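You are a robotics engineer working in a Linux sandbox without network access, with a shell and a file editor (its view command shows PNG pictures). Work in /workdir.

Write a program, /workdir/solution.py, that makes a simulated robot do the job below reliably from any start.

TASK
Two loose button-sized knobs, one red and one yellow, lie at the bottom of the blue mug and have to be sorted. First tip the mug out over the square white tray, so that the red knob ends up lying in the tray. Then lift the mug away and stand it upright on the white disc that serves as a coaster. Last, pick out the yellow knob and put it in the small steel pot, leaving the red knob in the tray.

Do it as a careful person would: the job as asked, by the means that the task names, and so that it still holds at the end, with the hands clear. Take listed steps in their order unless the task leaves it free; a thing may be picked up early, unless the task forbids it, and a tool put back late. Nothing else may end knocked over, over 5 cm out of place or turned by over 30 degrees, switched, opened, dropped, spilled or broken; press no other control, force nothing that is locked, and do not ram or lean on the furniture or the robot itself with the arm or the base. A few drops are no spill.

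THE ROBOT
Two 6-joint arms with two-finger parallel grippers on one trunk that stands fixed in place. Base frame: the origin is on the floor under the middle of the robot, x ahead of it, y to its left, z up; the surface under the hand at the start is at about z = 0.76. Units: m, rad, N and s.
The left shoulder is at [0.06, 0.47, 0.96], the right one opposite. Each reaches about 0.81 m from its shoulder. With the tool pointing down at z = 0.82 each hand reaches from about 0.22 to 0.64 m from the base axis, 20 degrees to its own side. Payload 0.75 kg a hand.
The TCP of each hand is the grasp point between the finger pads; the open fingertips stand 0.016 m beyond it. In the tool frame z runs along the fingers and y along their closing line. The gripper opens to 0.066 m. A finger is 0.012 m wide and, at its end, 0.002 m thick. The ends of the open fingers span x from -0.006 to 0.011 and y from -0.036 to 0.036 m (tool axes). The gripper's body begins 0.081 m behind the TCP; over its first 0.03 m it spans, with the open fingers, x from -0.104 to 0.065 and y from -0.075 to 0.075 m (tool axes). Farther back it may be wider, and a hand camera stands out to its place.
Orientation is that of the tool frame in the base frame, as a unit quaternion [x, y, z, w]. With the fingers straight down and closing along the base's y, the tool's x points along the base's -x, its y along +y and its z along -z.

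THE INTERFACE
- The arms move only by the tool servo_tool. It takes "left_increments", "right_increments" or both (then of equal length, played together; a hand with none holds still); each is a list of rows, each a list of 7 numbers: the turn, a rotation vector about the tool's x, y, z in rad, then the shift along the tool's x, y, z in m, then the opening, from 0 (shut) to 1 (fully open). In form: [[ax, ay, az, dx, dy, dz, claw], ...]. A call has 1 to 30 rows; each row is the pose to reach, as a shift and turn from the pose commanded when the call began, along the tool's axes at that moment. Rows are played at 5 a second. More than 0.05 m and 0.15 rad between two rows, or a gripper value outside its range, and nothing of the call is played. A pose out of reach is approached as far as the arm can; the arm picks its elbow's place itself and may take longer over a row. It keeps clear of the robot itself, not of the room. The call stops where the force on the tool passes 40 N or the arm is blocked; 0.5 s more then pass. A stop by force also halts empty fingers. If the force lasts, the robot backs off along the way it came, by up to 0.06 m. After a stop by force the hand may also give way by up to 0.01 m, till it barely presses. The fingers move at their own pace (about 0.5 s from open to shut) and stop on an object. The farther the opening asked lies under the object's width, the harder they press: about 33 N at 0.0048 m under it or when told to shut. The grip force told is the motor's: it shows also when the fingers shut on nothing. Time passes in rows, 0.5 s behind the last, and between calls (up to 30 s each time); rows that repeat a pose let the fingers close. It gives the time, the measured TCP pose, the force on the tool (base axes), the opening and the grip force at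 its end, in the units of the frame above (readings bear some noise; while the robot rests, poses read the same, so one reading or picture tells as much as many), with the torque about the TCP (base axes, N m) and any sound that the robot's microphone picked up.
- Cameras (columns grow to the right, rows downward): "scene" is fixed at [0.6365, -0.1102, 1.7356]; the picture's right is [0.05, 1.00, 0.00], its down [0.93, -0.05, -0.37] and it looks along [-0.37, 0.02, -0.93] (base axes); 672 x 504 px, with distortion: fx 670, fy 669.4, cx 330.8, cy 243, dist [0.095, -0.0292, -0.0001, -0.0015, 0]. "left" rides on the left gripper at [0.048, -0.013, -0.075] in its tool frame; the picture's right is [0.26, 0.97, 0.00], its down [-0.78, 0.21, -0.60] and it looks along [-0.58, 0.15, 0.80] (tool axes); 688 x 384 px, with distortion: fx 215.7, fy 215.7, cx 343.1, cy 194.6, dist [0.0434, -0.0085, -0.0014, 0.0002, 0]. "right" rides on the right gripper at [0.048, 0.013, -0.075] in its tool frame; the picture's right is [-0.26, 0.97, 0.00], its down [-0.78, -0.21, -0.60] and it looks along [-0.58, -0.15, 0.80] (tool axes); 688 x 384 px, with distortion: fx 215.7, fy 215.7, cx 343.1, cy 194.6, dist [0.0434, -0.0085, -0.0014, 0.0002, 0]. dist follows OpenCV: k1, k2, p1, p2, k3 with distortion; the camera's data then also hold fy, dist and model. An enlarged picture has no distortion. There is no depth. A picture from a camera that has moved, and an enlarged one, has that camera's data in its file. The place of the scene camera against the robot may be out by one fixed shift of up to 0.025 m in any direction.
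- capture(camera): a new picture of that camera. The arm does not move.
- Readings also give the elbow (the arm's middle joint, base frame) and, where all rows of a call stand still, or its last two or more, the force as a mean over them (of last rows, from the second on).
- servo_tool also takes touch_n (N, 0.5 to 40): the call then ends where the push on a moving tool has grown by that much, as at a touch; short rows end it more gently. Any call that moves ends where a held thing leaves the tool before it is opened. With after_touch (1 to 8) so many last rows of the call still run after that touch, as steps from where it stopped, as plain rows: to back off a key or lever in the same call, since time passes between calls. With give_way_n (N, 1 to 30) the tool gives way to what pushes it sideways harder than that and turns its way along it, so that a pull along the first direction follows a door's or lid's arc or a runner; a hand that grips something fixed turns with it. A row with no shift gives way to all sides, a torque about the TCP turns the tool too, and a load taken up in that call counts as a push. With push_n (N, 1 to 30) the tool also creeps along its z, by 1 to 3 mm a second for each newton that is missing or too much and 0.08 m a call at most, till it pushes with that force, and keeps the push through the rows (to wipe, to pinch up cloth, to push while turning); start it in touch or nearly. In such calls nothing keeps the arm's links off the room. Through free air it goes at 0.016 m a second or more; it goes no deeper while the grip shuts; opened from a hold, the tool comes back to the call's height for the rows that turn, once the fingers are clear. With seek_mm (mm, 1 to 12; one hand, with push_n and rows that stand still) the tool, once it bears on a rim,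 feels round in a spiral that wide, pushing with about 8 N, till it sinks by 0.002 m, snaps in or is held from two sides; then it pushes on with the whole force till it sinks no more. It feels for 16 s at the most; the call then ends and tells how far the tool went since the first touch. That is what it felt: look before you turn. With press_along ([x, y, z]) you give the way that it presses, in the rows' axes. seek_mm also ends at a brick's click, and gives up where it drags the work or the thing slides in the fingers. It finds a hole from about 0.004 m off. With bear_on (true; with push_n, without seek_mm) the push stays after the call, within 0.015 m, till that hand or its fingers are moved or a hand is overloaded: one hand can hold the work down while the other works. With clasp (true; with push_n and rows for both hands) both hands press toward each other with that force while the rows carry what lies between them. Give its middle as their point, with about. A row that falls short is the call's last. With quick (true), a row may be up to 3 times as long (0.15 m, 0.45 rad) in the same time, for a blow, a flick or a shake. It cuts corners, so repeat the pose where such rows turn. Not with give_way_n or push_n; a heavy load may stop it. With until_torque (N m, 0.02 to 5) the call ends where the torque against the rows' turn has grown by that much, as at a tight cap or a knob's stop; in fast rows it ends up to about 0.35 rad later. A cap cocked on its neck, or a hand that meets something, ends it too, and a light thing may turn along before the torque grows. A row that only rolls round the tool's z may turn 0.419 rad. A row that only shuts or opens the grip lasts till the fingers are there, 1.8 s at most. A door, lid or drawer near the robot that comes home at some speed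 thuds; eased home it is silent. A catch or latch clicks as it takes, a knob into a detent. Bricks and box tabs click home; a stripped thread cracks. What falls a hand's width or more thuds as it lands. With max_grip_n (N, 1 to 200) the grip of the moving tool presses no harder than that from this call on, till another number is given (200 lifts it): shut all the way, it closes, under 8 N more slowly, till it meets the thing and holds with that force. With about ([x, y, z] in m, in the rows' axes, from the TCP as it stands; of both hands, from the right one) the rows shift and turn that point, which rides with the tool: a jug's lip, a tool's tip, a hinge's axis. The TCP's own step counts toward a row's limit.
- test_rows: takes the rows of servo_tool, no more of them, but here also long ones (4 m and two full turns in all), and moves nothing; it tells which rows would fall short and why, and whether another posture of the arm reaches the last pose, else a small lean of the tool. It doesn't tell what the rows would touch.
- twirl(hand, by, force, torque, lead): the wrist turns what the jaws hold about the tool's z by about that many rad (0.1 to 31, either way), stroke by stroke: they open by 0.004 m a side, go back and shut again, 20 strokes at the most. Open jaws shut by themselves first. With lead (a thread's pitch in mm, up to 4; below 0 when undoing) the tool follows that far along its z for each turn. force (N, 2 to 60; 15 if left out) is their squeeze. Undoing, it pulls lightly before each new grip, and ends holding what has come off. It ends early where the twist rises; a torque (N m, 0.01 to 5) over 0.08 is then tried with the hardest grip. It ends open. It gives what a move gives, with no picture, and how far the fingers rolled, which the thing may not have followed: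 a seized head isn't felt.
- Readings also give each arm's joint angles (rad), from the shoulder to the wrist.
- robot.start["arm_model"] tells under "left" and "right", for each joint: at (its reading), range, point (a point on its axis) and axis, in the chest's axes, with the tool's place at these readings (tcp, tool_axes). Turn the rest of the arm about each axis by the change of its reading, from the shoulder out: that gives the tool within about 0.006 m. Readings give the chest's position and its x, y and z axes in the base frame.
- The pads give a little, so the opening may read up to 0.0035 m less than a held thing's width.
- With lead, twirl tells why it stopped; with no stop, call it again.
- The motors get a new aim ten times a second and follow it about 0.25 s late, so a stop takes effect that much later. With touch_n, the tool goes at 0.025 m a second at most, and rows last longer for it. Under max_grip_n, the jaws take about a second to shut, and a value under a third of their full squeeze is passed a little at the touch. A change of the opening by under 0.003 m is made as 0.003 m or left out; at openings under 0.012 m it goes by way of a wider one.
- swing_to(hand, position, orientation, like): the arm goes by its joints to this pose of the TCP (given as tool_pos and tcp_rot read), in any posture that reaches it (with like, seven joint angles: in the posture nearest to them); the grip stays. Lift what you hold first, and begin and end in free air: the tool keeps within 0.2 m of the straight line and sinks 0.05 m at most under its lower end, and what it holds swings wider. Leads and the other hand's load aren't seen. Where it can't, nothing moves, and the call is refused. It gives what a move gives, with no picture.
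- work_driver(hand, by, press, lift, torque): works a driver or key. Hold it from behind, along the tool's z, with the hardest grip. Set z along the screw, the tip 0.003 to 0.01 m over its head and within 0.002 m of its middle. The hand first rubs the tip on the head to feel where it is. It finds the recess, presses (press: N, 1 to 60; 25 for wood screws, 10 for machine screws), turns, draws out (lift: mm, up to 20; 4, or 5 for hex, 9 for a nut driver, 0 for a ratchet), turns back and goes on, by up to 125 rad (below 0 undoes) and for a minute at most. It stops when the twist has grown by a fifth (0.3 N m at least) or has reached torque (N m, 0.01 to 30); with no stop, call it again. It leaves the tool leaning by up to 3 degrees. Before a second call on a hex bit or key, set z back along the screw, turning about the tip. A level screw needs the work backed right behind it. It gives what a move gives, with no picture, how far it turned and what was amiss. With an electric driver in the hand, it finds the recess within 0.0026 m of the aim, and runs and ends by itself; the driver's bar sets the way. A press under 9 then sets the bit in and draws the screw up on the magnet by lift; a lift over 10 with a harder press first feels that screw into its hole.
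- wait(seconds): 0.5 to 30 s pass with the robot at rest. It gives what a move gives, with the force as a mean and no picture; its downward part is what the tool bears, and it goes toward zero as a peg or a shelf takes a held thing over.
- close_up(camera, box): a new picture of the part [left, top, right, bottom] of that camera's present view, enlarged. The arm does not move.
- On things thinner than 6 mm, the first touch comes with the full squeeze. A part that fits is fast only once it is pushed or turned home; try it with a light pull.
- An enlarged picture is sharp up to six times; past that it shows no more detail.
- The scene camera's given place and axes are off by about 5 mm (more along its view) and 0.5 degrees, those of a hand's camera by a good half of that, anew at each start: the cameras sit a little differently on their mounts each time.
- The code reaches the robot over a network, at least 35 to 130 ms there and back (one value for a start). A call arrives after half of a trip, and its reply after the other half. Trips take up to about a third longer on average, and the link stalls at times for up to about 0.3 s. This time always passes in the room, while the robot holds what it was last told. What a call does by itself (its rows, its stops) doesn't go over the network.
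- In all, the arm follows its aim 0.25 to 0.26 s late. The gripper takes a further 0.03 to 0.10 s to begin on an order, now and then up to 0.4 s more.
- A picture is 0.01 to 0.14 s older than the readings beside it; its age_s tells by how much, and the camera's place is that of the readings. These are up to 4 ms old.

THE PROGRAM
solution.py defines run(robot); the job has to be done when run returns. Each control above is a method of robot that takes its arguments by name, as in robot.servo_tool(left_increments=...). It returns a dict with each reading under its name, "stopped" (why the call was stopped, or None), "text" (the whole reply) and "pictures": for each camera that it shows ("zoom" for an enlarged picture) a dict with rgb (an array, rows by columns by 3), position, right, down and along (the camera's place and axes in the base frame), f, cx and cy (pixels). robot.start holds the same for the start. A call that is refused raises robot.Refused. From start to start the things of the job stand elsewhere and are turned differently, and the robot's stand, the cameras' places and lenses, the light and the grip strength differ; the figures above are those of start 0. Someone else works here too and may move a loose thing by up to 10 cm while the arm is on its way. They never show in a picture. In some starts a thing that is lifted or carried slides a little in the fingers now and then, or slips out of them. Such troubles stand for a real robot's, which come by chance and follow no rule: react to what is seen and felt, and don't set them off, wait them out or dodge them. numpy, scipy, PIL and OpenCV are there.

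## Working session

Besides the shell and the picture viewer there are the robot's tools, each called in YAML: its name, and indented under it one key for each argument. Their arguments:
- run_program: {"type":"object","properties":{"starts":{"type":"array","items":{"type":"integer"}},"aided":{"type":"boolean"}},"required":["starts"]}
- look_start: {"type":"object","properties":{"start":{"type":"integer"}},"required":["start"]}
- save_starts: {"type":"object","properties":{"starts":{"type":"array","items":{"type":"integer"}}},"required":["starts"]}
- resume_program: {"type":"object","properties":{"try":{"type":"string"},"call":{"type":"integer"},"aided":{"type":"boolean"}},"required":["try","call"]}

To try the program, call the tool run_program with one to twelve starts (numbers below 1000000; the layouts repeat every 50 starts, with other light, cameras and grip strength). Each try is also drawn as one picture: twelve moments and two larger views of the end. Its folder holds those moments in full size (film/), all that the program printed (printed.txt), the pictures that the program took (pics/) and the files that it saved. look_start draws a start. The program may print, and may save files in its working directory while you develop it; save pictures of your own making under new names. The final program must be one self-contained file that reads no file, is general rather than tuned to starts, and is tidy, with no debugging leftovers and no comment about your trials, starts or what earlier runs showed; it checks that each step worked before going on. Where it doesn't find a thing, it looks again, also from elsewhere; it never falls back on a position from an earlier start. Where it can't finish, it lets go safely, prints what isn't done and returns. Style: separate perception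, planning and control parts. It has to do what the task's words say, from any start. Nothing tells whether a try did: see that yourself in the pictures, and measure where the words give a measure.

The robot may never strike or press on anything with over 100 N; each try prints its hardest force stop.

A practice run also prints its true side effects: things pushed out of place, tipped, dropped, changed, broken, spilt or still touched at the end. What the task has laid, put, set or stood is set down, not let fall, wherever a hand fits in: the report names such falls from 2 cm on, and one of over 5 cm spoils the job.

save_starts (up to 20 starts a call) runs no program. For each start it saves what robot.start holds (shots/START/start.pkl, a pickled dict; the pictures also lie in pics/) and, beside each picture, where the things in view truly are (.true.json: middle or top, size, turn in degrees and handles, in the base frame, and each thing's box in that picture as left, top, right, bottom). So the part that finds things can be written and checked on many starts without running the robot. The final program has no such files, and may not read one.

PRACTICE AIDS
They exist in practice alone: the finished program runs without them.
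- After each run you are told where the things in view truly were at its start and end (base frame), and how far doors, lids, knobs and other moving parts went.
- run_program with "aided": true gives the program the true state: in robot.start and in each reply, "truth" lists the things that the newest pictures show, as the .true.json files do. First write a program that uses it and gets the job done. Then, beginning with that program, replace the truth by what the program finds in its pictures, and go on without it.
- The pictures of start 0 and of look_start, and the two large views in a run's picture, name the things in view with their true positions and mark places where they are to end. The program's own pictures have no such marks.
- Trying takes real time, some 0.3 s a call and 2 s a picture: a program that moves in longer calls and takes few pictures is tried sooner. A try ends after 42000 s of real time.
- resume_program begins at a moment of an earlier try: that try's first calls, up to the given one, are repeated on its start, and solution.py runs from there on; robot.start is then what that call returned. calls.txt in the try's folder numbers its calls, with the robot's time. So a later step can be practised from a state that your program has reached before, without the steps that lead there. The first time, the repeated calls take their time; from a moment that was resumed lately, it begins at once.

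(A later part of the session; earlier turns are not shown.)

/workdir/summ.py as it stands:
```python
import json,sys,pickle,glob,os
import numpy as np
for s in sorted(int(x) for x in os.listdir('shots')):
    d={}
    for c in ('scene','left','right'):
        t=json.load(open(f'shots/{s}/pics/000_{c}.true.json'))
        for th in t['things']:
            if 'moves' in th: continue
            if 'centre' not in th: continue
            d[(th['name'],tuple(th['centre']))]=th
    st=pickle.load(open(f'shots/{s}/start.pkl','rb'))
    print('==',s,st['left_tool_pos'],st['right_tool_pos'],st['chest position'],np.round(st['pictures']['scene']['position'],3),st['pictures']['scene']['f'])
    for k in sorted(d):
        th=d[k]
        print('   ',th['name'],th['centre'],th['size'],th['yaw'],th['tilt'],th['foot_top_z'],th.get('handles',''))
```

View /tmp/m0.png

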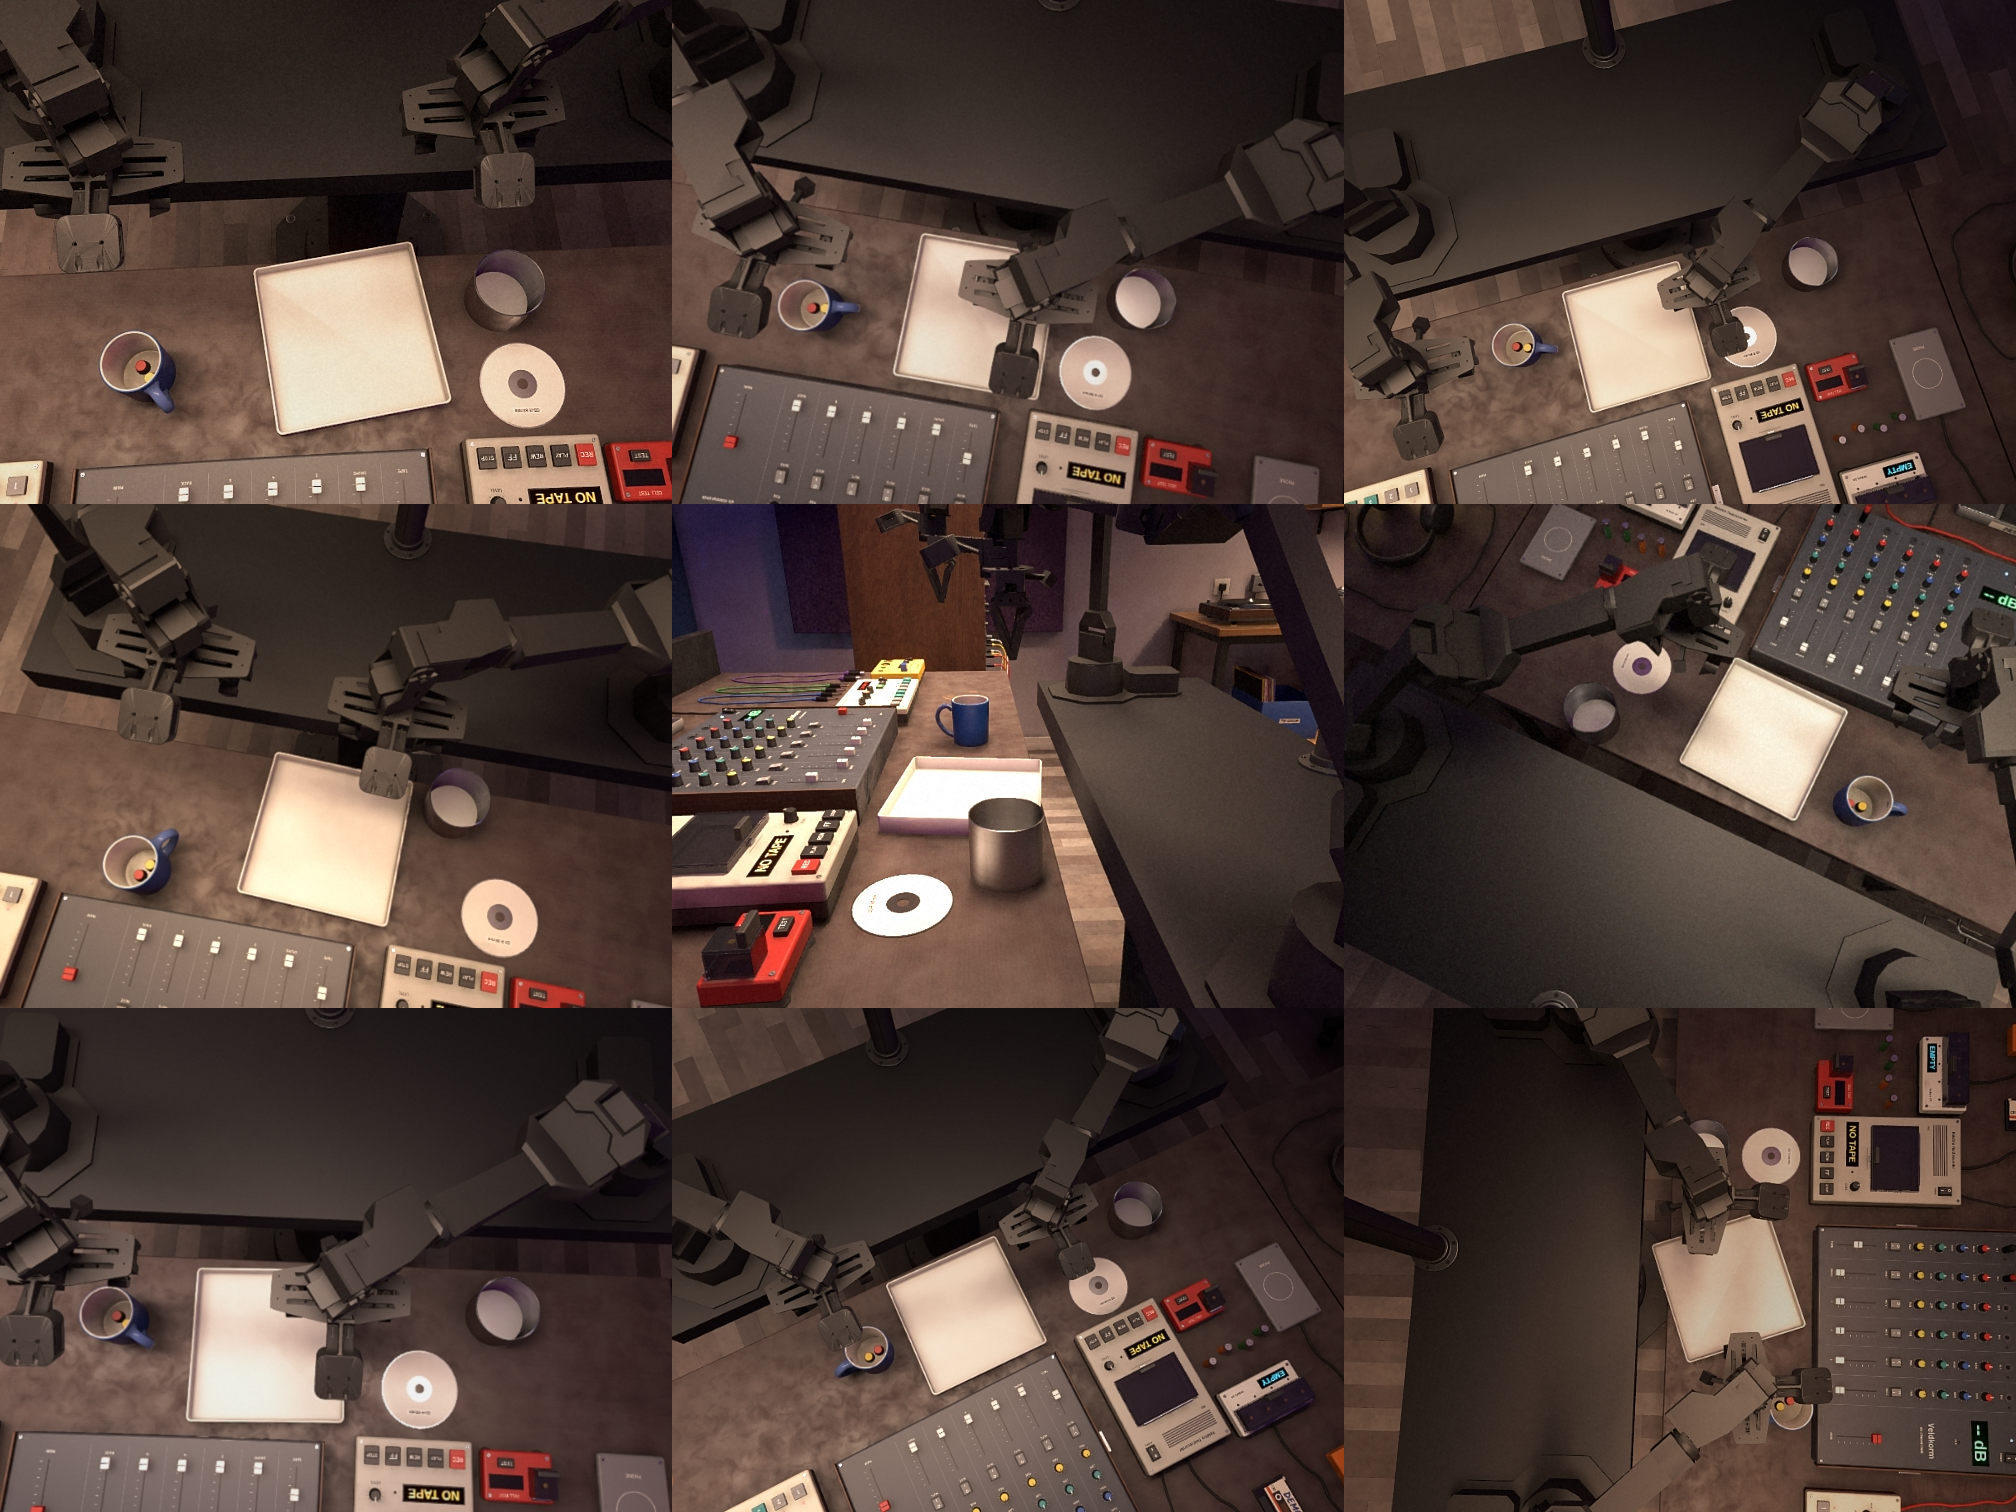

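View /tmp/m1.png

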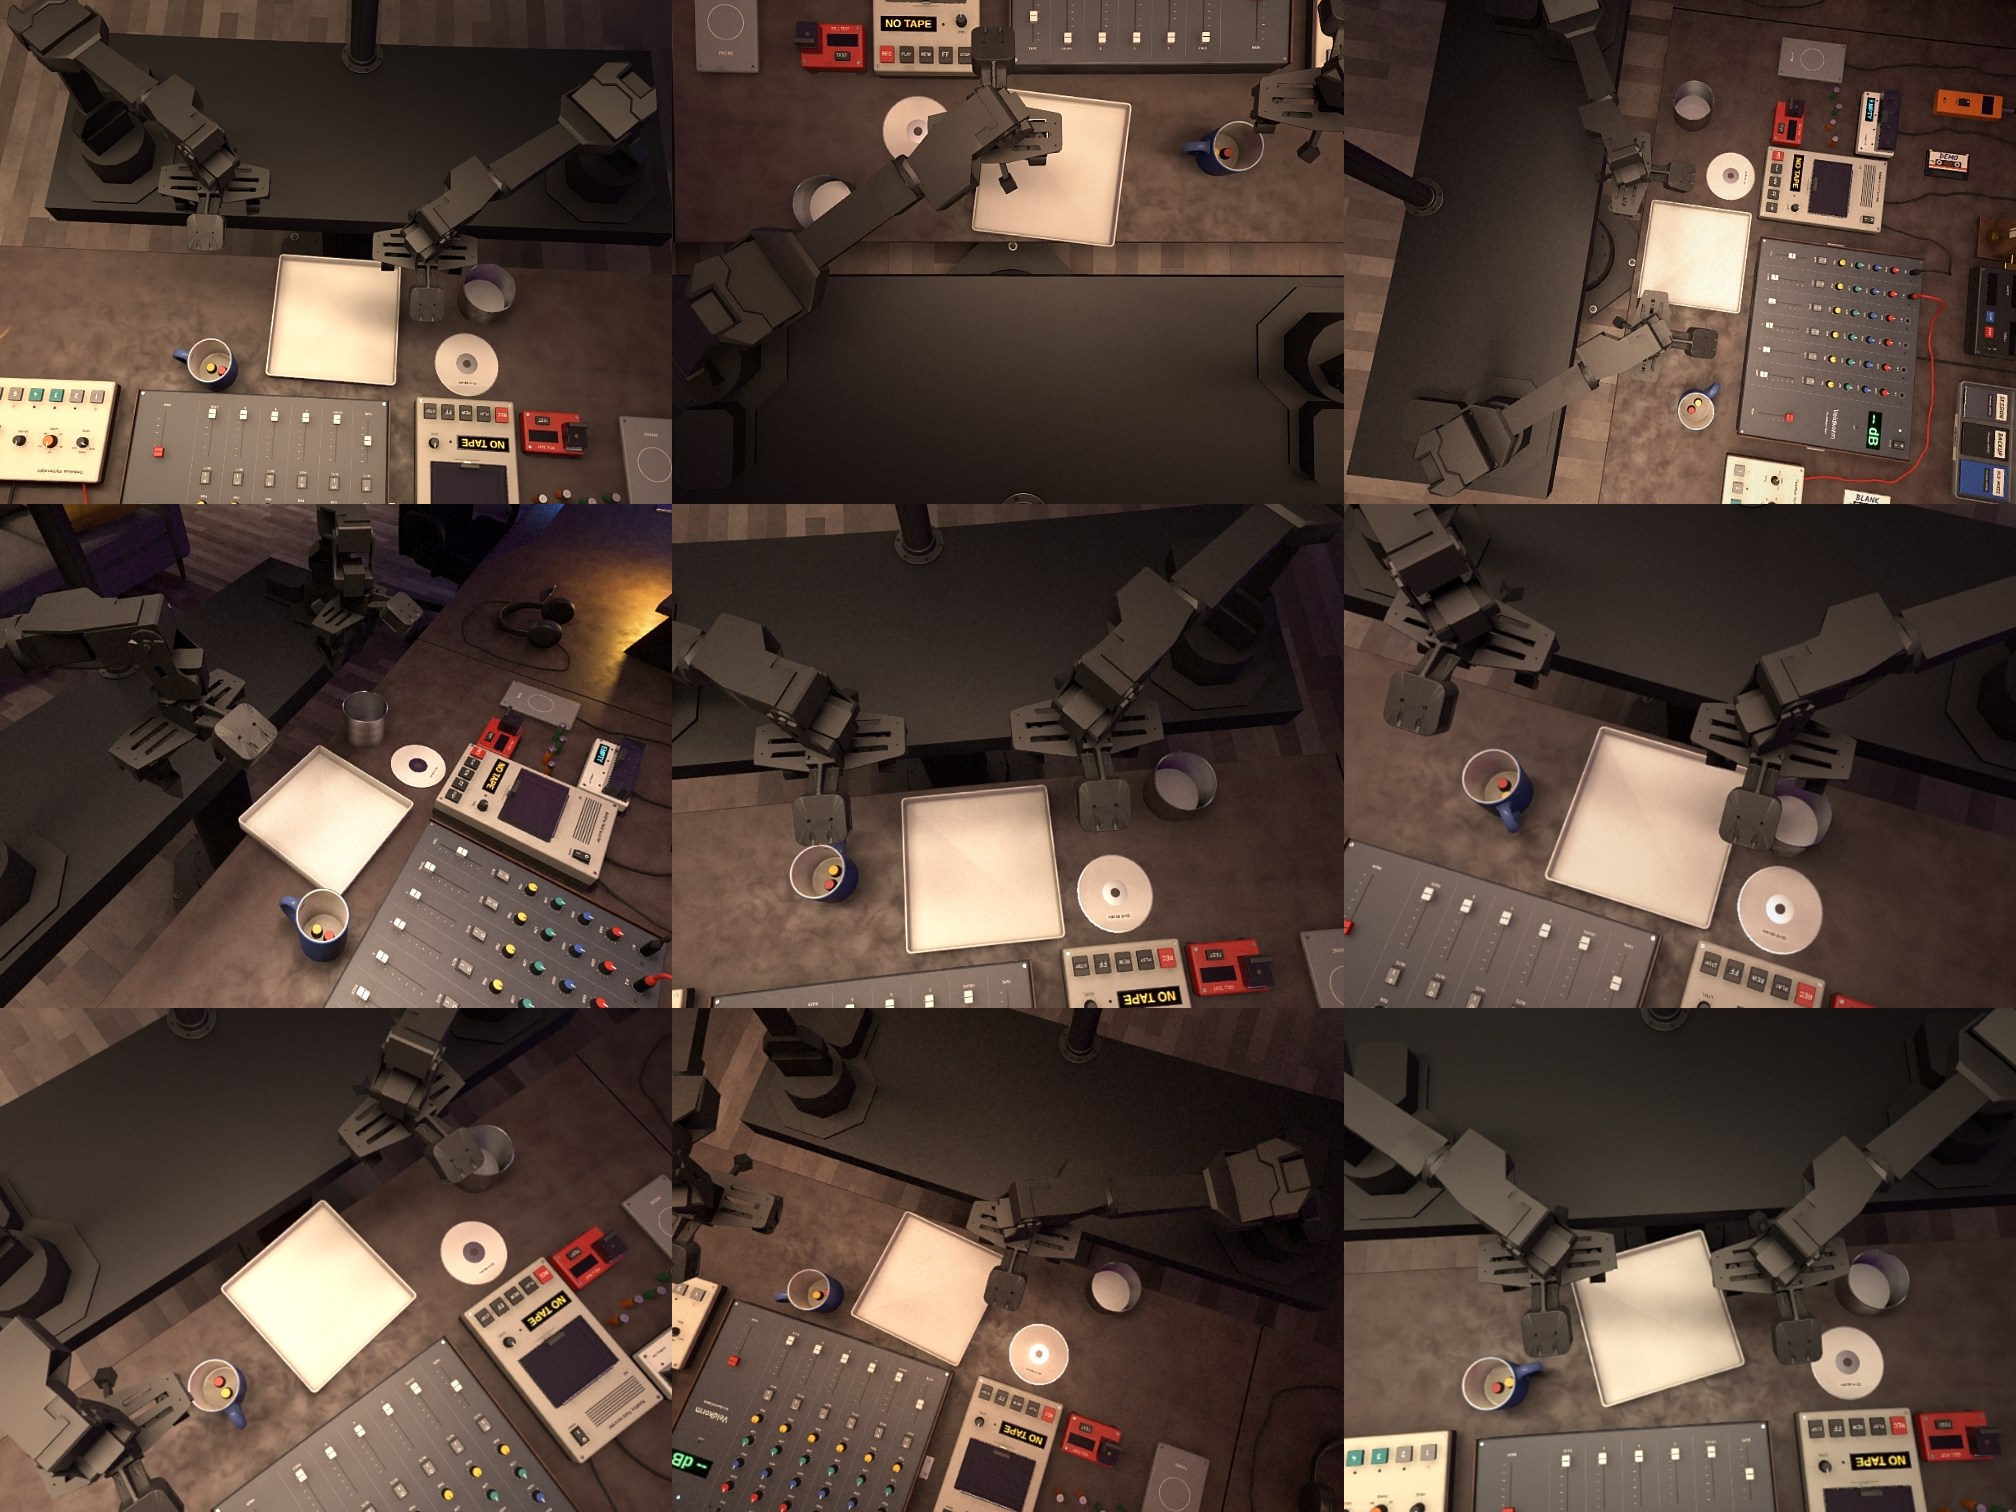

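```bash
cd /workdir; cat > solution.py <<'E'
import numpy as np, os, pickle, sys, time
from scipy.spatial.transform import Rotation as Rot
def run(robot):
    print(os.getcwd(), os.listdir('.'), os.path.exists('/workdir/summ.py'), sys.version)
    print([m for m in dir(robot) if not m.startswith('_')])
    s=robot.start
    print(s.get('truth')[:3])
    r=robot.close_up(camera='scene',box=[250,170,340,260]); print(r['text']); print({k:v for k,v in r['pictures']['zoom'].items() if k!='rgb'}, r['pictures']['zoom']['rgb'].shape, list(r))
    r=robot.close_up(camera='scene',box=[190,0,400,160])
    r=robot.servo_tool(right_increments=[[0,0,0,0,0,0.02*i,1] for i in range(1,6)]); print(r['text'], list(r['pictures']), list(r))
    r=robot.test_rows(right_increments=[[0,0,0,0,0.6,0,1],[0,0,0,0,0.9,0,1]]); print(r)
    r=robot.capture(camera='right'); print(r['text'])
    r=robot.close_up(camera='right',box=[244,50,444,250]); print({k:v for k,v in r['pictures']['zoom'].items() if k!='rgb'}, r['pictures']['zoom']['rgb'].shape)
    r=robot.servo_tool(right_increments=[[0,0,0,0,0,0,0]]); print(r['text'], list(r['pictures']), list(r))
    r=robot.capture(camera='right')
    r=robot.wait(seconds=1); print(r['text'])
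E
```

```text
(no output)
```

run_program:
  starts: [4]
  aided: true

```text
start 4: the program ran to its end; ended at 5 s after 9 calls; force stops 0; side effects: none; picture: runs/002_start4/film.png
truly, at the start (base frame, m): mug middle [0.367, -0.353, 0.807], turned -4.0 degrees; badge tub middle [0.351, -0.062, 0.775], turned -7.0 degrees; spare knob middle [0.338, -0.351, 0.775], turned -3.0 degrees; badge tub top [0.351, -0.062, 0.763], turned -7.0 degrees; blank disc middle [0.427, 0.21, 0.761], turned -90.0 degrees; spare knob middle [0.36, -0.353, 0.775], turned -3.0 degrees; cleaning pot middle [0.301, 0.151, 0.803], turned 86.0 degrees; mixer sixth channel fader middle [0.554, -0.285, 0.829], slid to 0.0 (shut 0.0, open 0.066); mixer fifth channel fader middle [0.554, -0.231, 0.829], slid to 0.0 (shut 0.0, open 0.066); mixer fourth channel fader middle [0.554, -0.177, 0.829], slid to 0.0 (shut 0.0, open 0.066); cassette recorder stop key middle [0.53, 0.093, 0.819], slid to -0.0 (shut 0.0, open 0.003); mixer main fader middle [0.62, -0.368, 0.829], slid to 0.066 (shut 0.0, open 0.066); cassette recorder forward key middle [0.53, 0.124, 0.819], slid to -0.0 (shut 0.0, open 0.003); mixer second channel fader middle [0.554, -0.069, 0.829], slid to 0.0 (shut 0.0, open 0.066); drum machine first step key middle [0.529, -0.496, 0.808], slid to -0.0 (shut 0.0, open 0.003); mixer third channel fader middle [0.554, -0.123, 0.829], slid to 0.0 (shut 0.0, open 0.066)
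truly, at the end (base frame, m): mug middle [0.367, -0.353, 0.807], turned -4.0 degrees; badge tub middle [0.351, -0.062, 0.775], turned -7.0 degrees; spare knob middle [0.338, -0.351, 0.775], turned -3.0 degrees; badge tub top [0.351, -0.062, 0.763], turned -7.0 degrees; blank disc middle [0.427, 0.21, 0.761], turned -90.0 degrees; spare knob middle [0.36, -0.353, 0.775], turned -3.0 degrees; cleaning pot middle [0.301, 0.151, 0.803], turned 86.0 degrees; mixer sixth channel fader middle [0.554, -0.285, 0.829], slid to 0.0 (shut 0.0, open 0.066); mixer fifth channel fader middle [0.554, -0.231, 0.829], slid to 0.0 (shut 0.0, open 0.066); mixer fourth channel fader middle [0.554, -0.177, 0.829], slid to 0.0 (shut 0.0, open 0.066); mixer main fader middle [0.62, -0.368, 0.829], slid to 0.066 (shut 0.0, open 0.066); drum machine first step key middle [0.529, -0.496, 0.808], slid to -0.0 (shut 0.0, open 0.003); mixer third channel fader middle [0.554, -0.123, 0.829], slid to 0.0 (shut 0.0, open 0.066); mixer sixth channel mute switch middle [0.657, -0.285, 0.827], turned to -7.0 degrees (shut -7.0, open 7.0); drum machine second step key middle [0.529, -0.531, 0.808], slid to -0.0 (shut 0.0, open 0.003); mixer fifth channel mute switch middle [0.657, -0.231, 0.827], turned to -7.0 degrees (shut -7.0, open 7.0)
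truly, parts that move: mixer sixth channel fader slides from 0 (shut) to 66 (open) mm: 0 at the start, 0 to 0 on the way, 0 at the end; mixer fifth channel fader slides from 0 (shut) to 66 (open) mm: 0 at the start, 0 to 0 on the way, 0 at the end; mixer fourth channel fader slides from 0 (shut) to 66 (open) mm: 0 at the start, 0 to 0 on the way, 0 at the end; cassette recorder stop key slides from 0 (shut) to 3 (open) mm: -0 at the start, -0 to -0 on the way, -0 at the end; mixer main fader slides from 0 (shut) to 66 (open) mm: 66 at the start, 66 to 66 on the way, 66 at the end; cassette recorder forward key slides from 0 (shut) to 3 (open) mm: -0 at the start, -0 to -0 on the way, -0 at the end; mixer second channel fader slides from 0 (shut) to 66 (open) mm: 0 at the start, 0 to 0 on the way, 0 at the end; drum machine first step key slides from 0 (shut) to 3 (open) mm: -0 at the start, -0 to -0 on the way, -0 at the end
827], 'handles': [[0.651, -0.231, 0.83]], 'moves': 'turns', 'axis': [0.0, -1.0, 0.0], 'pivot': [0.657, -0.231, 0.826], 'now': -7.0, 'shut_open': [-7.0, 7.0]}], 'pictures': {}}
taken
{'position': array([ 0.3519, -0.3102,  1.0574]), 'right': array([0.2543, 0.9671, 0.0036]), 'down': array([ 0.7717, -0.2052,  0.6019]), 'along': array([ 0.5828, -0.1504, -0.7985]), 'f': 418.4, 'cx': 342.3, 'cy': 274.9, 'age_s': 0.026} (382, 688, 3)
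time: 3.3
left_tool_pos: [0.2903, 0.0179, 1.0345]
left_tcp_rot: [0.0, 1.0, 0.007, -0.002]
left_force: [5.4, -8.8, 5.5]
left_mean force: [0.7, -1.41, 1.0]
left_wrist_torque: [0.1, 0.19, -0.03]
left_width: 0.066
left_grasp_force: 0.0
left_joint angles: [1.101, 0.586, 0.0, 0.792, -0.002, 1.777, 1.1]
left_elbow: [0.1579, 0.2779, 1.177]
right_tool_pos: [0.3998, -0.3219, 0.9811]
right_tcp_rot: [0.0, 1.0, 0.0, 0.002]
right_force: [3.2, 0.4, 5.3]
right_mean force: [2.83, -0.06, 6.05]
right_wrist_torque: [-0.02, 0.43, -0.04]
right_width: 0.0
right_grasp_force: 26.1
right_joint angles: [0.412, 0.068, 0.0, 1.754, -0.002, 1.319, 0.412]
right_elbow: [0.1331, -0.4379, 1.2551]
right joints allow a turn about the tool's z of: [2.618, -3.316]
chest position: [-0.0, 0.0001, 0.9598]
chest axes: [[1.0, 0.0, 0.0], [0.0, 1.0, 0.0], [0.0, 0.0, 1.0]] [] ['stopped', 'text', 'time', 'left_tool_pos', 'left_tcp_rot', 'left_force', 'left_mean force', 'left_wrist_torque', 'left_width', 'left_grasp_force', 'left_joint angles', 'left_elbow', 'right_tool_pos', 'right_tcp_rot', 'right_force', 'right_mean force', 'right_wrist_torque', 'right_width', 'right_grasp_force', 'right_joint angles', 'right_elbow', "right joints allow a turn about the tool's z of", 'chest position', 'chest axes', 'truth', 'pictures']
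time: 5.0
left_tool_pos: [0.2902, 0.018, 1.0343]
left_tcp_rot: [0.0, 1.0, 0.007, -0.002]
left_force: [3.7, -6.6, 4.3]
left_mean force: [4.53, -7.84, 4.74]
left_wrist_torque: [0.11, 0.18, -0.06]
left_width: 0.066
left_grasp_force: 0.0
left_joint angles: [1.101, 0.586, 0.0, 0.792, -0.002, 1.777, 1.1]
left_elbow: [0.1579, 0.2779, 1.177]
right_tool_pos: [0.3996, -0.3219, 0.9807]
right_tcp_rot: [0.0, 1.0, 0.0, 0.001]
right_force: [2.1, -0.2, 5.6]
right_mean force: [2.94, 0.06, 5.62]
right_wrist_torque: [-0.05, 0.35, 0.06]
right_width: 0.0
right_grasp_force: 25.7
right_joint angles: [0.412, 0.068, 0.0, 1.754, -0.002, 1.319, 0.412]
right_elbow: [0.1331, -0.4379, 1.2551]
chest position: [-0.0, 0.0001, 0.9598]
chest axes: [[1.0, 0.0, 0.0], [0.0, 1.0, 0.0], [0.0, 0.0, 1.0]]
```

```bash
cd /workdir; ls -R runs/002_start4 | head -60; cut -c1-400 runs/002_start4/printed.txt | head -40; cat runs/002_start4/calls.txt
```

```text
runs/002_start4:
calls.txt
film
film.png
pics
printed.txt
solution.py

runs/002_start4/film:
00_0s.png
01_0s.png
02_0s.png
03_5s.png
04_5s.png
05_5s.png
06_5s.png
07_5s.png
08_5s.png
09_5s.png
10_5s.png
11_5s.png

runs/002_start4/pics:
000_left.json
000_left.png
000_right.json
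000_right.png
000_scene.json
000_scene.png
001_zoom.json
001_zoom.png
002_zoom.json
002_zoom.png
005_right.json
005_right.png
006_zoom.json
006_zoom.png
008_right.json
008_right.png
/workdir/runs/002_start4 ['.link', 'solution.py', 'printed.txt', 'pics'] True 3.13.15 (main, Aug  5 2026, 12:25:43) [GCC 15.3.0]
['Refused', 'start']
[{'name': 'mug', 'centre': [0.367, -0.353, 0.807], 'size': [0.116, 0.078, 0.095], 'yaw': -4.0, 'tilt': 0, 'foot_top_z': [0.76, 0.855], 'handles': [[0.42, -0.356, 0.815]]}, {'name': 'badge tub', 'centre': [0.351, -0.062, 0.775], 'size': [0.24, 0.24, 0.03], 'yaw': -7.0, 'tilt': 0, 'foot_top_z': [0.76, 0.79]}, {'name': 'spare knob', 'centre': [0.338, -0.351, 0.775], 'size': [0.02, 0.02, 0.016], 'yaw'
5.62 times; it has an f, cx and cy of its own
{'position': array([0.3363, 0.737 , 1.1715]), 'right': array([-0.9987,  0.0516,  0.    ]), 'down': array([ 0.0179,  0.3465, -0.9379]), 'along': array([-0.0484, -0.9366, -0.3469]), 'f': 3025.4, 'cx': 536.5, 'cy': 409.9, 'age_s': 0.074} (506, 672, 3) ['stopped', 'text', '5.62 times; it has an f, cx and cy of its own', 'truth', 'pictures']
time: 1.8
left_tool_pos: [0.2894, 0.0175, 1.0345]
left_tcp_rot: [0.001, 1.0, 0.006, -0.003]
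left_force: [-1.7, 3.4, -2.3]
left_wrist_torque: [0.1, -0.07, 0.06]
left_width: 0.066
left_grasp_force: 0.0
left_joint angles: [1.101, 0.586, 0.0, 0.792, 0.002, 1.777, 1.1]
left_elbow: [0.1579, 0.2779, 1.177]
right_tool_pos: [0.4007, -0.3221, 0.9834]
right_tcp_rot: [0.0, 1.0, 0.001, 0.002]
right_force: [1.8, 0.6, 6.7]
right_wrist_torque: [-0.19, 0.32, 0.03]
right_width: 0.066
right_grasp_force: 0.1
right_joint angles: [0.41, 0.066, 0.0, 1.747, 0.0, 1.325, 0.408]
right_elbow: [0.1331, -0.4379, 1.2551]
right joints allow a turn about the tool's z of: [2.618, -3.316]
chest position: [-0.0, 0.0001, 0.9598]
chest axes: [[1.0, 0.0, 0.0], [0.0, 1.0, 0.0], [0.0, 0.0, 1.0]] [] ['stopped', 'text', 'time', 'left_tool_pos', 'left_tcp_rot', 'left_force', 'left_wrist_torque', 'left_width', 'left_grasp_force', 'left_joint angles', 'left_elbow', 'right_tool_pos', 'right_tcp_rot', 'right_force', 'right_wrist_torque', 'right_width', 'right_grasp_force', 'right_joint angles', 'right_elbow', "right joints allow a t
{'stopped': None, 'text': 'right hand would fall short: row 1, 2 (row 1: the arm would meet the other arm; short by 0.325 m and 0.0 rad; no clear posture reaches the last pose from here)', 'right hand would fall short': 'row 1, 2 (row 1: the arm would meet the other arm; short by 0.325 m and 0.0 rad; no clear posture reaches the last pose from here)', 'truth': [{'name': 'mug', 'centre': [0.367, -0
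taken
{'position': array([ 0.3519, -0.3102,  1.0574]), 'right': array([0.2543, 0.9671, 0.0036]), 'down': array([ 0.7717, -0.2052,  0.6019]), 'along': array([ 0.5828, -0.1504, -0.7985]), 'f': 418.4, 'cx': 342.3, 'cy': 274.9, 'age_s': 0.026} (382, 688, 3)
time: 3.3
left_tool_pos: [0.2903, 0.0179, 1.0345]
left_tcp_rot: [0.0, 1.0, 0.007, -0.002]
left_force: [5.4, -8.8, 5.5]
left_mean force: [0.7, -1.41, 1.0]
left_wrist_torque: [0.1, 0.19, -0.03]
left_width: 0.066
left_grasp_force: 0.0
left_joint angles: [1.101, 0.586, 0.0, 0.792, -0.002, 1.777, 1.1]
left_elbow: [0.1579, 0.2779, 1.177]
right_tool_pos: [0.3998, -0.3219, 0.9811]
right_tcp_rot: [0.0, 1.0, 0.0, 0.002]
1 0.1 s close_up
2 0.2 s close_up
3 1.8 s servo_tool
4 1.9 s test_rows
5 2.0 s capture
6 2.1 s close_up
7 3.3 s servo_tool
8 3.4 s capture
9 5.0 s wait
```

View /workdir/runs/002_start4/film.png

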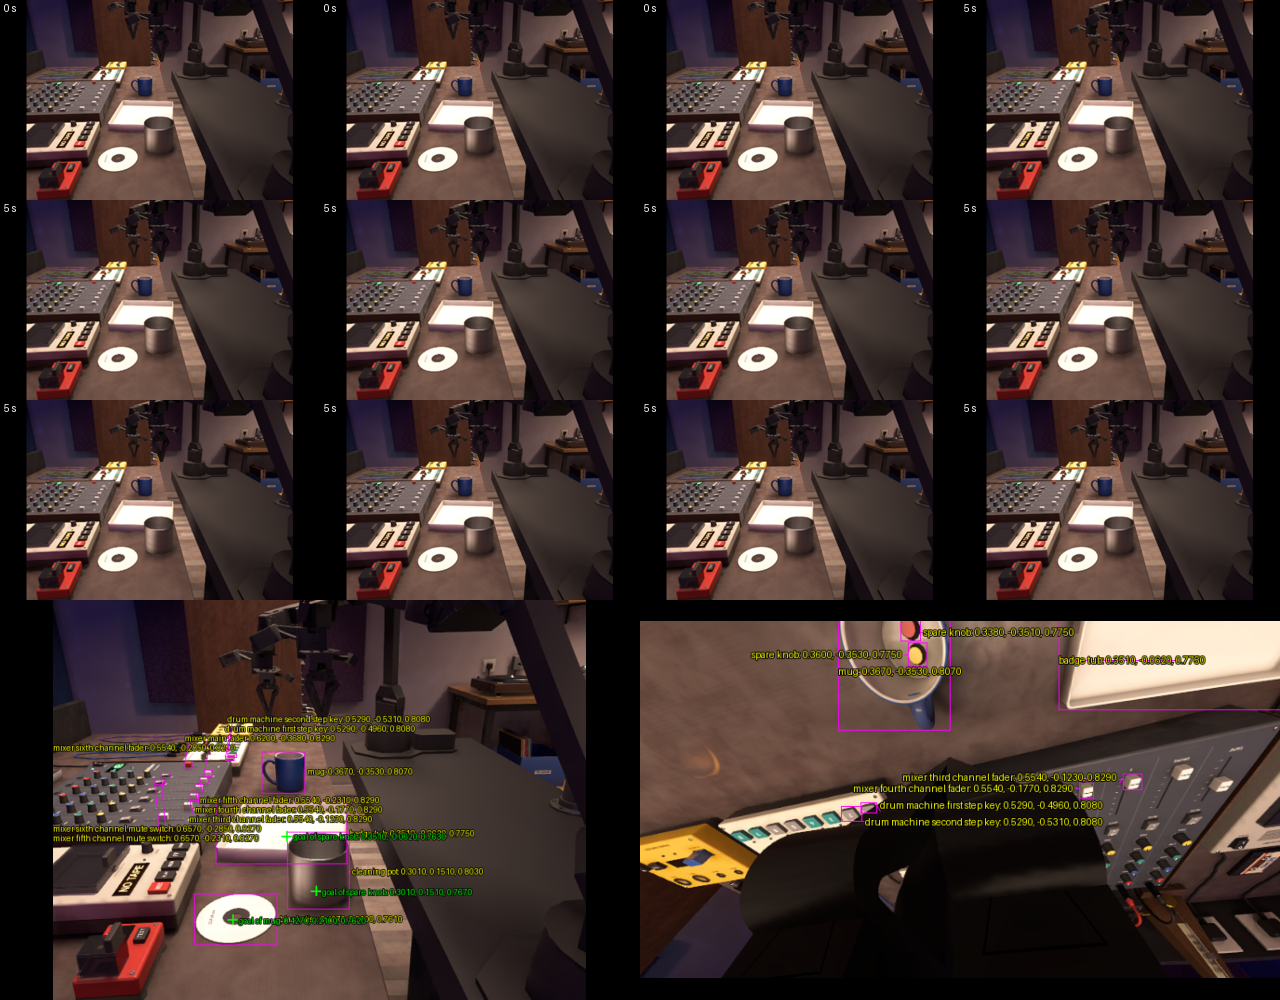

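```bash
cd /workdir; python3 -c "
from PIL import Image
im=Image.new('RGB',(1376,506+384))
p='runs/002_start4/pics/'
im.paste(Image.open(p+'001_zoom.png'),(0,0));im.paste(Image.open(p+'002_zoom.png'),(688,0));im.paste(Image.open(p+'005_right.png'),(0,506));im.paste(Image.open(p+'006_zoom.png'),(688,506))
im.save('/tmp/a.png')"; grep -n -A3 "would fall" runs/002_start4/printed.txt | cut -c1-100; cat runs/002_start4/pics/006_zoom.json runs/002_start4/pics/005_right.json
```

```text
26:{'stopped': None, 'text': 'right hand would fall short: row 1, 2 (row 1: the arm would meet the o
27-taken
28-{'position': array([ 0.3519, -0.3102,  1.0574]), 'right': array([0.2543, 0.9671, 0.0036]), 'down'
29-time: 3.3
{"position": [0.3519, -0.3102, 1.0574], "right": [0.2543, 0.9671, 0.0036], "down": [0.7717, -0.2052, 0.6019], "along": [0.5828, -0.1504, -0.7985], "f": 418.4, "cx": 342.3, "cy": 274.9, "age_s": 0.026}{"position": [0.352, -0.3102, 1.0577], "right": [0.2544, 0.9671, 0.0036], "down": [0.7717, -0.2052, 0.6019], "along": [0.5828, -0.1504, -0.7985], "f": 215.7, "cx": 343.1, "cy": 194.6, "fy": 215.7, "dist": [0.0434, -0.0085, -0.0014, 0.0002, 0], "model": "radial", "age_s": 0.026}
```

View /tmp/a.png

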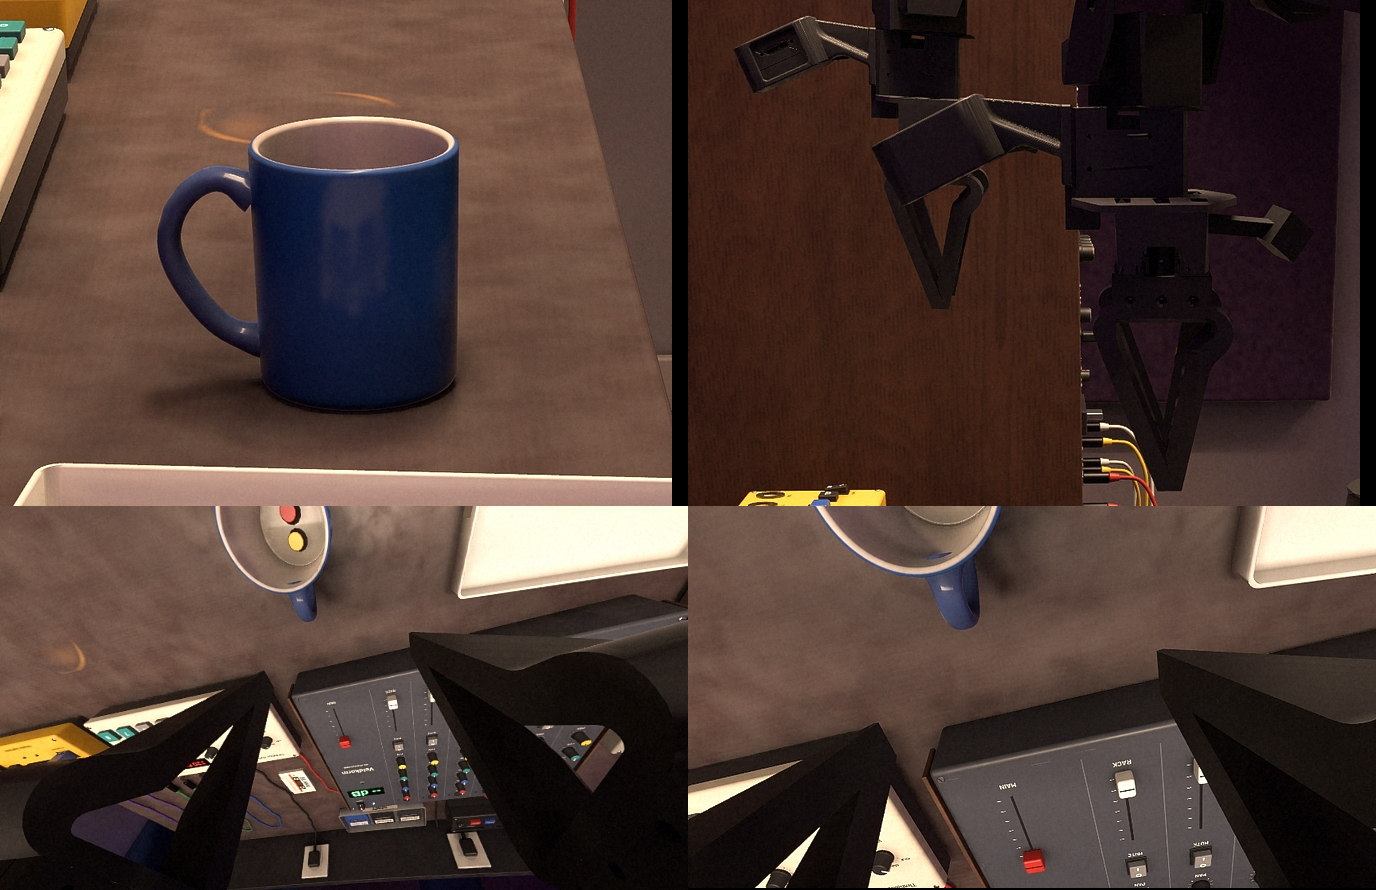

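```bash
cd /workdir; mkdir -p dev; cat > dev/pnp.py <<'E'
import json,pickle,numpy as np,cv2
from scipy.spatial.transform import Rotation as Rot
from scipy.optimize import least_squares
np.set_printoptions(precision=1,suppress=True,linewidth=200)
def proj(p,R,t,X):
    c=(X-t)@R
    x=c[:,0]/c[:,2];y=c[:,1]/c[:,2]
    if 'dist' in p:
        k1,k2,p1,p2,k3=p['dist'];r2=x*x+y*y;g=1+k1*r2+k2*r2*r2
        x,y=x*g+2*p1*x*y+p2*(r2+2*x*x),y*g+p1*(r2+2*y*y)+2*p2*x*y
    return np.c_[p['f']*x+p['cx'],p.get('fy',p['f'])*y+p['cy']]
if __name__=='__main__':
  for s in range(20):
    st=pickle.load(open(f'shots/{s}/start.pkl','rb'))
    for c in ('left','right','scene'):
        p=st['pictures'][c]; H,W=p['rgb'].shape[:2]
        th=[t for t in json.load(open(f'shots/{s}/pics/000_{c}.true.json'))['things'] if 'box' in t and ('moves' in t or 'knob' in t['name'])]
        th=[t for t in th if t['box'][0]>1 and t['box'][1]>1 and t['box'][2]<W-2 and t['box'][3]<H-2]
        if len(th)<4: print(s,c,'few');continue
        X=np.array([t['centre'] for t in th]);b=np.array([t['box'] for t in th],float);uv=(b[:,:2]+b[:,2:])/2
        R=np.c_[p['right'],p['down'],p['along']];t=p['position']
        e=proj(p,R,t,X)-uv
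        f=lambda v:np.r_[(proj(p,Rot.from_rotvec(v[:3]).as_matrix()@R,t+v[3:],X)-uv).ravel(),v[3:]/0.02,v[:3]/0.1]
        r=least_squares(f,np.zeros(6),loss='soft_l1')
        print(s,c,len(th),'px',e.mean(0),'rot',np.degrees(r.x[:3]),'mm',r.x[3:]*1000,'res',np.abs(r.fun[:-6]).mean().round(2), 'f',p['f'])
E
python3 dev/pnp.py; python3 - <<'E'
import pickle,numpy as np
from scipy.spatial.transform import Rotation as Rot
np.set_printoptions(precision=4,suppress=True,linewidth=200)
for s in range(6):
    st=pickle.load(open(f'/workdir/shots/{s}/start.pkl','rb'))
    for c in('left','right'):
        p=st['pictures'][c];R=Rot.from_quat(st[c+'_tcp_rot']).as_matrix()
        print(s,c,R.T@(p['position']-st[c+'_tool_pos']),R.T@p['along'],R.T@p['right'],p['rgb'].shape,p['dist'])
E
```

```text
0 left 4 px [  2.  -14.8] rot [-2.4  2.7  2.1] mm [-1.6 -0.  -3.5] res 0.16 f 215.7
0 right 6 px [-13.2  11.4] rot [-7.2 -2.6  4.7] mm [  4.6  -5.3 -11.7] res 0.52 f 215.7
0 scene 10 px [1.8 3.1] rot [ 0.1 -0.1  0.2] mm [  1.1   0.5 -16.4] res 0.34 f 670.0
1 left 7 px [-5.1 -2.8] rot [0.5 0.3 0.2] mm [ -3.3 -14.    2. ] res 0.21 f 215.7
1 right 5 px [-25.6  12.8] rot [-4.5 -1.7 -2. ] mm [ 3.6  7.8 -2.1] res 0.31 f 215.7
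1 scene 11 px [ 1.6 -8.2] rot [0.3 0.6 0.4] mm [ -1.1  -6.8 -15.1] res 0.31 f 582.8
2 left 7 px [-2.6 -3.4] rot [-1.9  0.1  1.2] mm [-3.1 -1.3 -0.1] res 0.14 f 215.7
2 right 7 px [7.4 7.3] rot [ 0.8 -1.8 -0.7] mm [-4.4  4.1 -1.2] res 0.22 f 215.7
2 scene 11 px [ 8.4 -2.9] rot [0.4 0.3 0.3] mm [  5.9   6.3 -13.1] res 0.22 f 689.1
3 left 8 px [-18.5   6.9] rot [-2.1 -2.4 -2.7] mm [-5.4 -6.8  6.2] res 0.16 f 215.7
3 right few
3 scene 10 px [ -1.  -10.8] rot [0.1 0.8 0.3] mm [ -1.3  -6.  -13. ] res 0.21 f 603.6
4 left 6 px [-12.7  -3.3] rot [-0.3 -1.1 -2.8] mm [-5.3  0.3 -4.8] res 0.5 f 215.7
4 right 5 px [ 1.7 11.9] rot [-0.7 -2.  -0.6] mm [ 5.9  5.3 -0.2] res 0.48 f 215.7
4 scene 9 px [-2.3 11.8] rot [0.2 0.  0.1] mm [-1. 21. -9.] res 0.19 f 538.0
5 left 6 px [12.7 -0.6] rot [2.  1.  0.9] mm [ 2.   7.5 -0.9] res 0.11 f 215.7
5 right 7 px [-8.9 -0.3] rot [-2.2  1.8  3.1] mm [15.7 -3.8  0.9] res 0.44 f 215.7
5 scene 6 px [-4.5  2.9] rot [0.1 0.3 0.1] mm [-3.3  3.   3.3] res 0.46 f 559.4
6 left 7 px [ -4.6 -11.2] rot [-2.6  1.9  0.4] mm [-3.7 -0.2 -0.4] res 0.16 f 215.7
6 right 7 px [ 4.4 -2.4] rot [-0.7 -0.4  1.5] mm [-0.3  2.4  3.3] res 0.17 f 215.7
6 scene 11 px [-6.2 -0.7] rot [-0.1 -0.1  0.2] mm [-2.7 -7.2 -4.1] res 0.32 f 641.5
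7 left 7 px [ 1.7 -0.3] rot [ 1.   0.2 -1.1] mm [-1.3  2.5 -0.7] res 0.17 f 215.7
7 right 6 px [30.2  1.2] rot [4.8 0.2 0.5] mm [ 5.1 -6.9 -4.9] res 0.66 f 215.7
7 scene 11 px [ 6.8 -6.3] rot [ 0.3  0.4 -0.1] mm [ 4.2 10.  -0.1] res 0.27 f 689.1
8 left 4 px [-7.1 -1.7] rot [ 0.5 -0.2 -1.6] mm [-1.4 -3.9  4.5] res 0.23 f 215.7
8 right 7 px [3.6 9.1] rot [-2.1 -3.7  2. ] mm [-4.3  6.5 -5.6] res 0.72 f 215.7
8 scene 10 px [-11.4  -6.2] rot [0.4 0.6 0.7] mm [ -3.7  -1.5 -12.3] res 0.29 f 689.1
9 left 8 px [ -1.8 -10.5] rot [-2.1  2.8 -0.3] mm [ 3.6  6.5 -0. ] res 0.19 f 215.7
9 right few
9 scene 11 px [-16.4   1.4] rot [-0.9 -0.3  0.4] mm [-3.  -5.8 -7.8] res 0.21 f 689.1
10 left 7 px [ 3.5 -7.6] rot [-0.6  1.6  1. ] mm [ 1.6  2.2 -6.2] res 0.26 f 215.7
10 right few
10 scene 11 px [13.3 -2.1] rot [-0.8 -0.3 -0.1] mm [ -0.   -8.1 -11.5] res 0.43 f 631.0
11 left 6 px [-9.6  4.8] rot [-1.4 -1.3 -1.1] mm [ 2.7 -2.9  0.7] res 0.16 f 215.7
11 right 4 px [ 6.3 -5.6] rot [ 2.3  0.9 -0.3] mm [-4.4  2.4  2.4] res 0.12 f 215.7
11 scene 11 px [7.3 1.8] rot [-0.1 -0.8 -0.2] mm [  0.8   2.4 -22. ] res 0.21 f 597.6
12 left 6 px [-12.6  -2.3] rot [-0.9  0.3 -3.1] mm [ 0.1 -3.1  0.4] res 0.14 f 215.7
12 right 5 px [-7.9  3. ] rot [ 0.1  0.5 -2.4] mm [ 2.4  4.6 -2.6] res 1.14 f 215.7
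12 scene 11 px [ 3.  -1.9] rot [-0.1 -0.5 -0. ] mm [-4.3 12.7 -9.5] res 0.25 f 455.6
13 left 5 px [-7.5 -2.8] rot [-1.8  0.3 -0.2] mm [ 0.8 -3.5 -1.4] res 0.09 f 215.7
13 right 6 px [-2.5  3.4] rot [-0.2 -0.6 -1.1] mm [ 5.6 -0.  -4.4] res 0.11 f 215.7
13 scene 7 px [-3.7  0.8] rot [-0.2 -0.1 -0.4] mm [ -0.4  -1.3 -17.3] res 0.13 f 585.9
14 left 7 px [ 5.6 10.5] rot [ 2.8 -1.4  0. ] mm [ 5.8 -1.1  2. ] res 0.22 f 215.7
14 right few
14 scene 9 px [ 1.9 15.9] rot [ 0.3 -1.2 -0.4] mm [  0.    2.5 -13.2] res 0.53 f 629.4
15 left few
15 right 8 px [ 0.7 -3.6] rot [-0.4 -0.9 -1.5] mm [-9.9  9.9 -5.4] res 0.45 f 215.7
15 scene 6 px [ 1.4 12.2] rot [-0.6 -0.7  0.5] mm [ 3.8  2.2 -9.2] res 0.17 f 590.0
16 left 5 px [3.3 2.3] rot [-0.5 -0.6  1.6] mm [ 3.5  2.9 -2.4] res 0.11 f 215.7
16 right 7 px [ 5.9 -9.3] rot [-0.3  0.4  2.5] mm [-2.5 -0.5  1. ] res 0.26 f 215.7
16 scene 11 px [1.3 4. ] rot [ 0.1 -0.2 -0.2] mm [2.9 2.4 0.2] res 0.41 f 515.4
17 left 5 px [ 6.3 -2.3] rot [-0.8  0.8  3.2] mm [ 3.6 -0.4 -0.4] res 0.14 f 215.7
17 right 4 px [6. 5.] rot [-1.3 -1.3  2.2] mm [ 6.3  4.6 -2.8] res 0.14 f 215.7
17 scene 11 px [-14.4   2.5] rot [-0.7 -0.1 -0.3] mm [  1.8  -9.9 -21.3] res 0.25 f 595.3
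18 left few
18 right 7 px [ 3.3 -8.5] rot [1.2 1.7 2.8] mm [ 1.3 -7.4 -4.4] res 0.12 f 215.7
18 scene 11 px [4.  8.7] rot [ 0.5 -0.6 -0.6] mm [  0.   -1.3 -11.9] res 0.44 f 689.1
19 left 8 px [4.6 0.5] rot [ 2.  -0.3 -1.9] mm [-4.4  7.1 -3.9] res 0.22 f 215.7
19 right few
19 scene 11 px [4. 0.] rot [ 0.4 -2.1  0.2] mm [ -1.    6.4 -23.4] res 0.45 f 608.5
0 left [ 0.0474 -0.0129 -0.0738] [-0.5778  0.1514  0.8019] [0.257  0.9664 0.0025] (384, 688, 3) [ 0.0434 -0.0085 -0.0014  0.0002  0.    ]
0 right [ 0.0485  0.0123 -0.075 ] [-0.5766 -0.1547  0.8022] [-0.2567  0.9665  0.0019] (384, 688, 3) [ 0.0434 -0.0085 -0.0014  0.0002  0.    ]
1 left [ 0.0488 -0.0121 -0.0738] [-0.5783  0.1533  0.8013] [ 0.2555  0.9668 -0.0006] (384, 688, 3) [ 0.0434 -0.0085 -0.0014  0.0002  0.    ]
1 right [ 0.0473  0.0125 -0.0751] [-0.5767 -0.1531  0.8024] [-0.2556  0.9668  0.0006] (384, 688, 3) [ 0.0434 -0.0085 -0.0014  0.0002  0.    ]
2 left [ 0.0474 -0.0132 -0.0739] [-0.5764  0.1535  0.8026] [ 0.2563  0.9667 -0.001 ] (384, 688, 3) [ 0.0434 -0.0085 -0.0014  0.0002  0.    ]
2 right [ 0.0487  0.0124 -0.0753] [-0.5744 -0.153   0.8042] [-0.2564  0.9666  0.0007] (384, 688, 3) [ 0.0434 -0.0085 -0.0014  0.0002  0.    ]
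3 left [ 0.0489 -0.0129 -0.074 ] [-0.5766  0.1523  0.8026] [ 0.2554  0.9669 -0.0001] (384, 688, 3) [ 0.0434 -0.0085 -0.0014  0.0002  0.    ]
3 right [ 0.0481  0.0133 -0.0752] [-0.5758 -0.1549  0.8028] [-0.2584  0.966   0.0011] (384, 688, 3) [ 0.0434 -0.0085 -0.0014  0.0002  0.    ]
4 left [ 0.0477 -0.0121 -0.0739] [-0.5779  0.1528  0.8016] [0.2574 0.9664 0.0014] (384, 688, 3) [ 0.0434 -0.0085 -0.0014  0.0002  0.    ]
4 right [ 0.048  0.012 -0.075] [-0.5789 -0.1525  0.801 ] [-0.256   0.9667 -0.0009] (384, 688, 3) [ 0.0434 -0.0085 -0.0014  0.0002  0.    ]
5 left [ 0.048  -0.0123 -0.0741] [-0.5747  0.1537  0.8038] [ 0.2569  0.9664 -0.0011] (384, 688, 3) [ 0.0434 -0.0085 -0.0014  0.0002  0.    ]
5 right [ 0.048   0.0121 -0.075 ] [-0.5758 -0.1521  0.8033] [-0.2553  0.9669  0.0001] (384, 688, 3) [ 0.0434 -0.0085 -0.0014  0.0002  0.    ]
```

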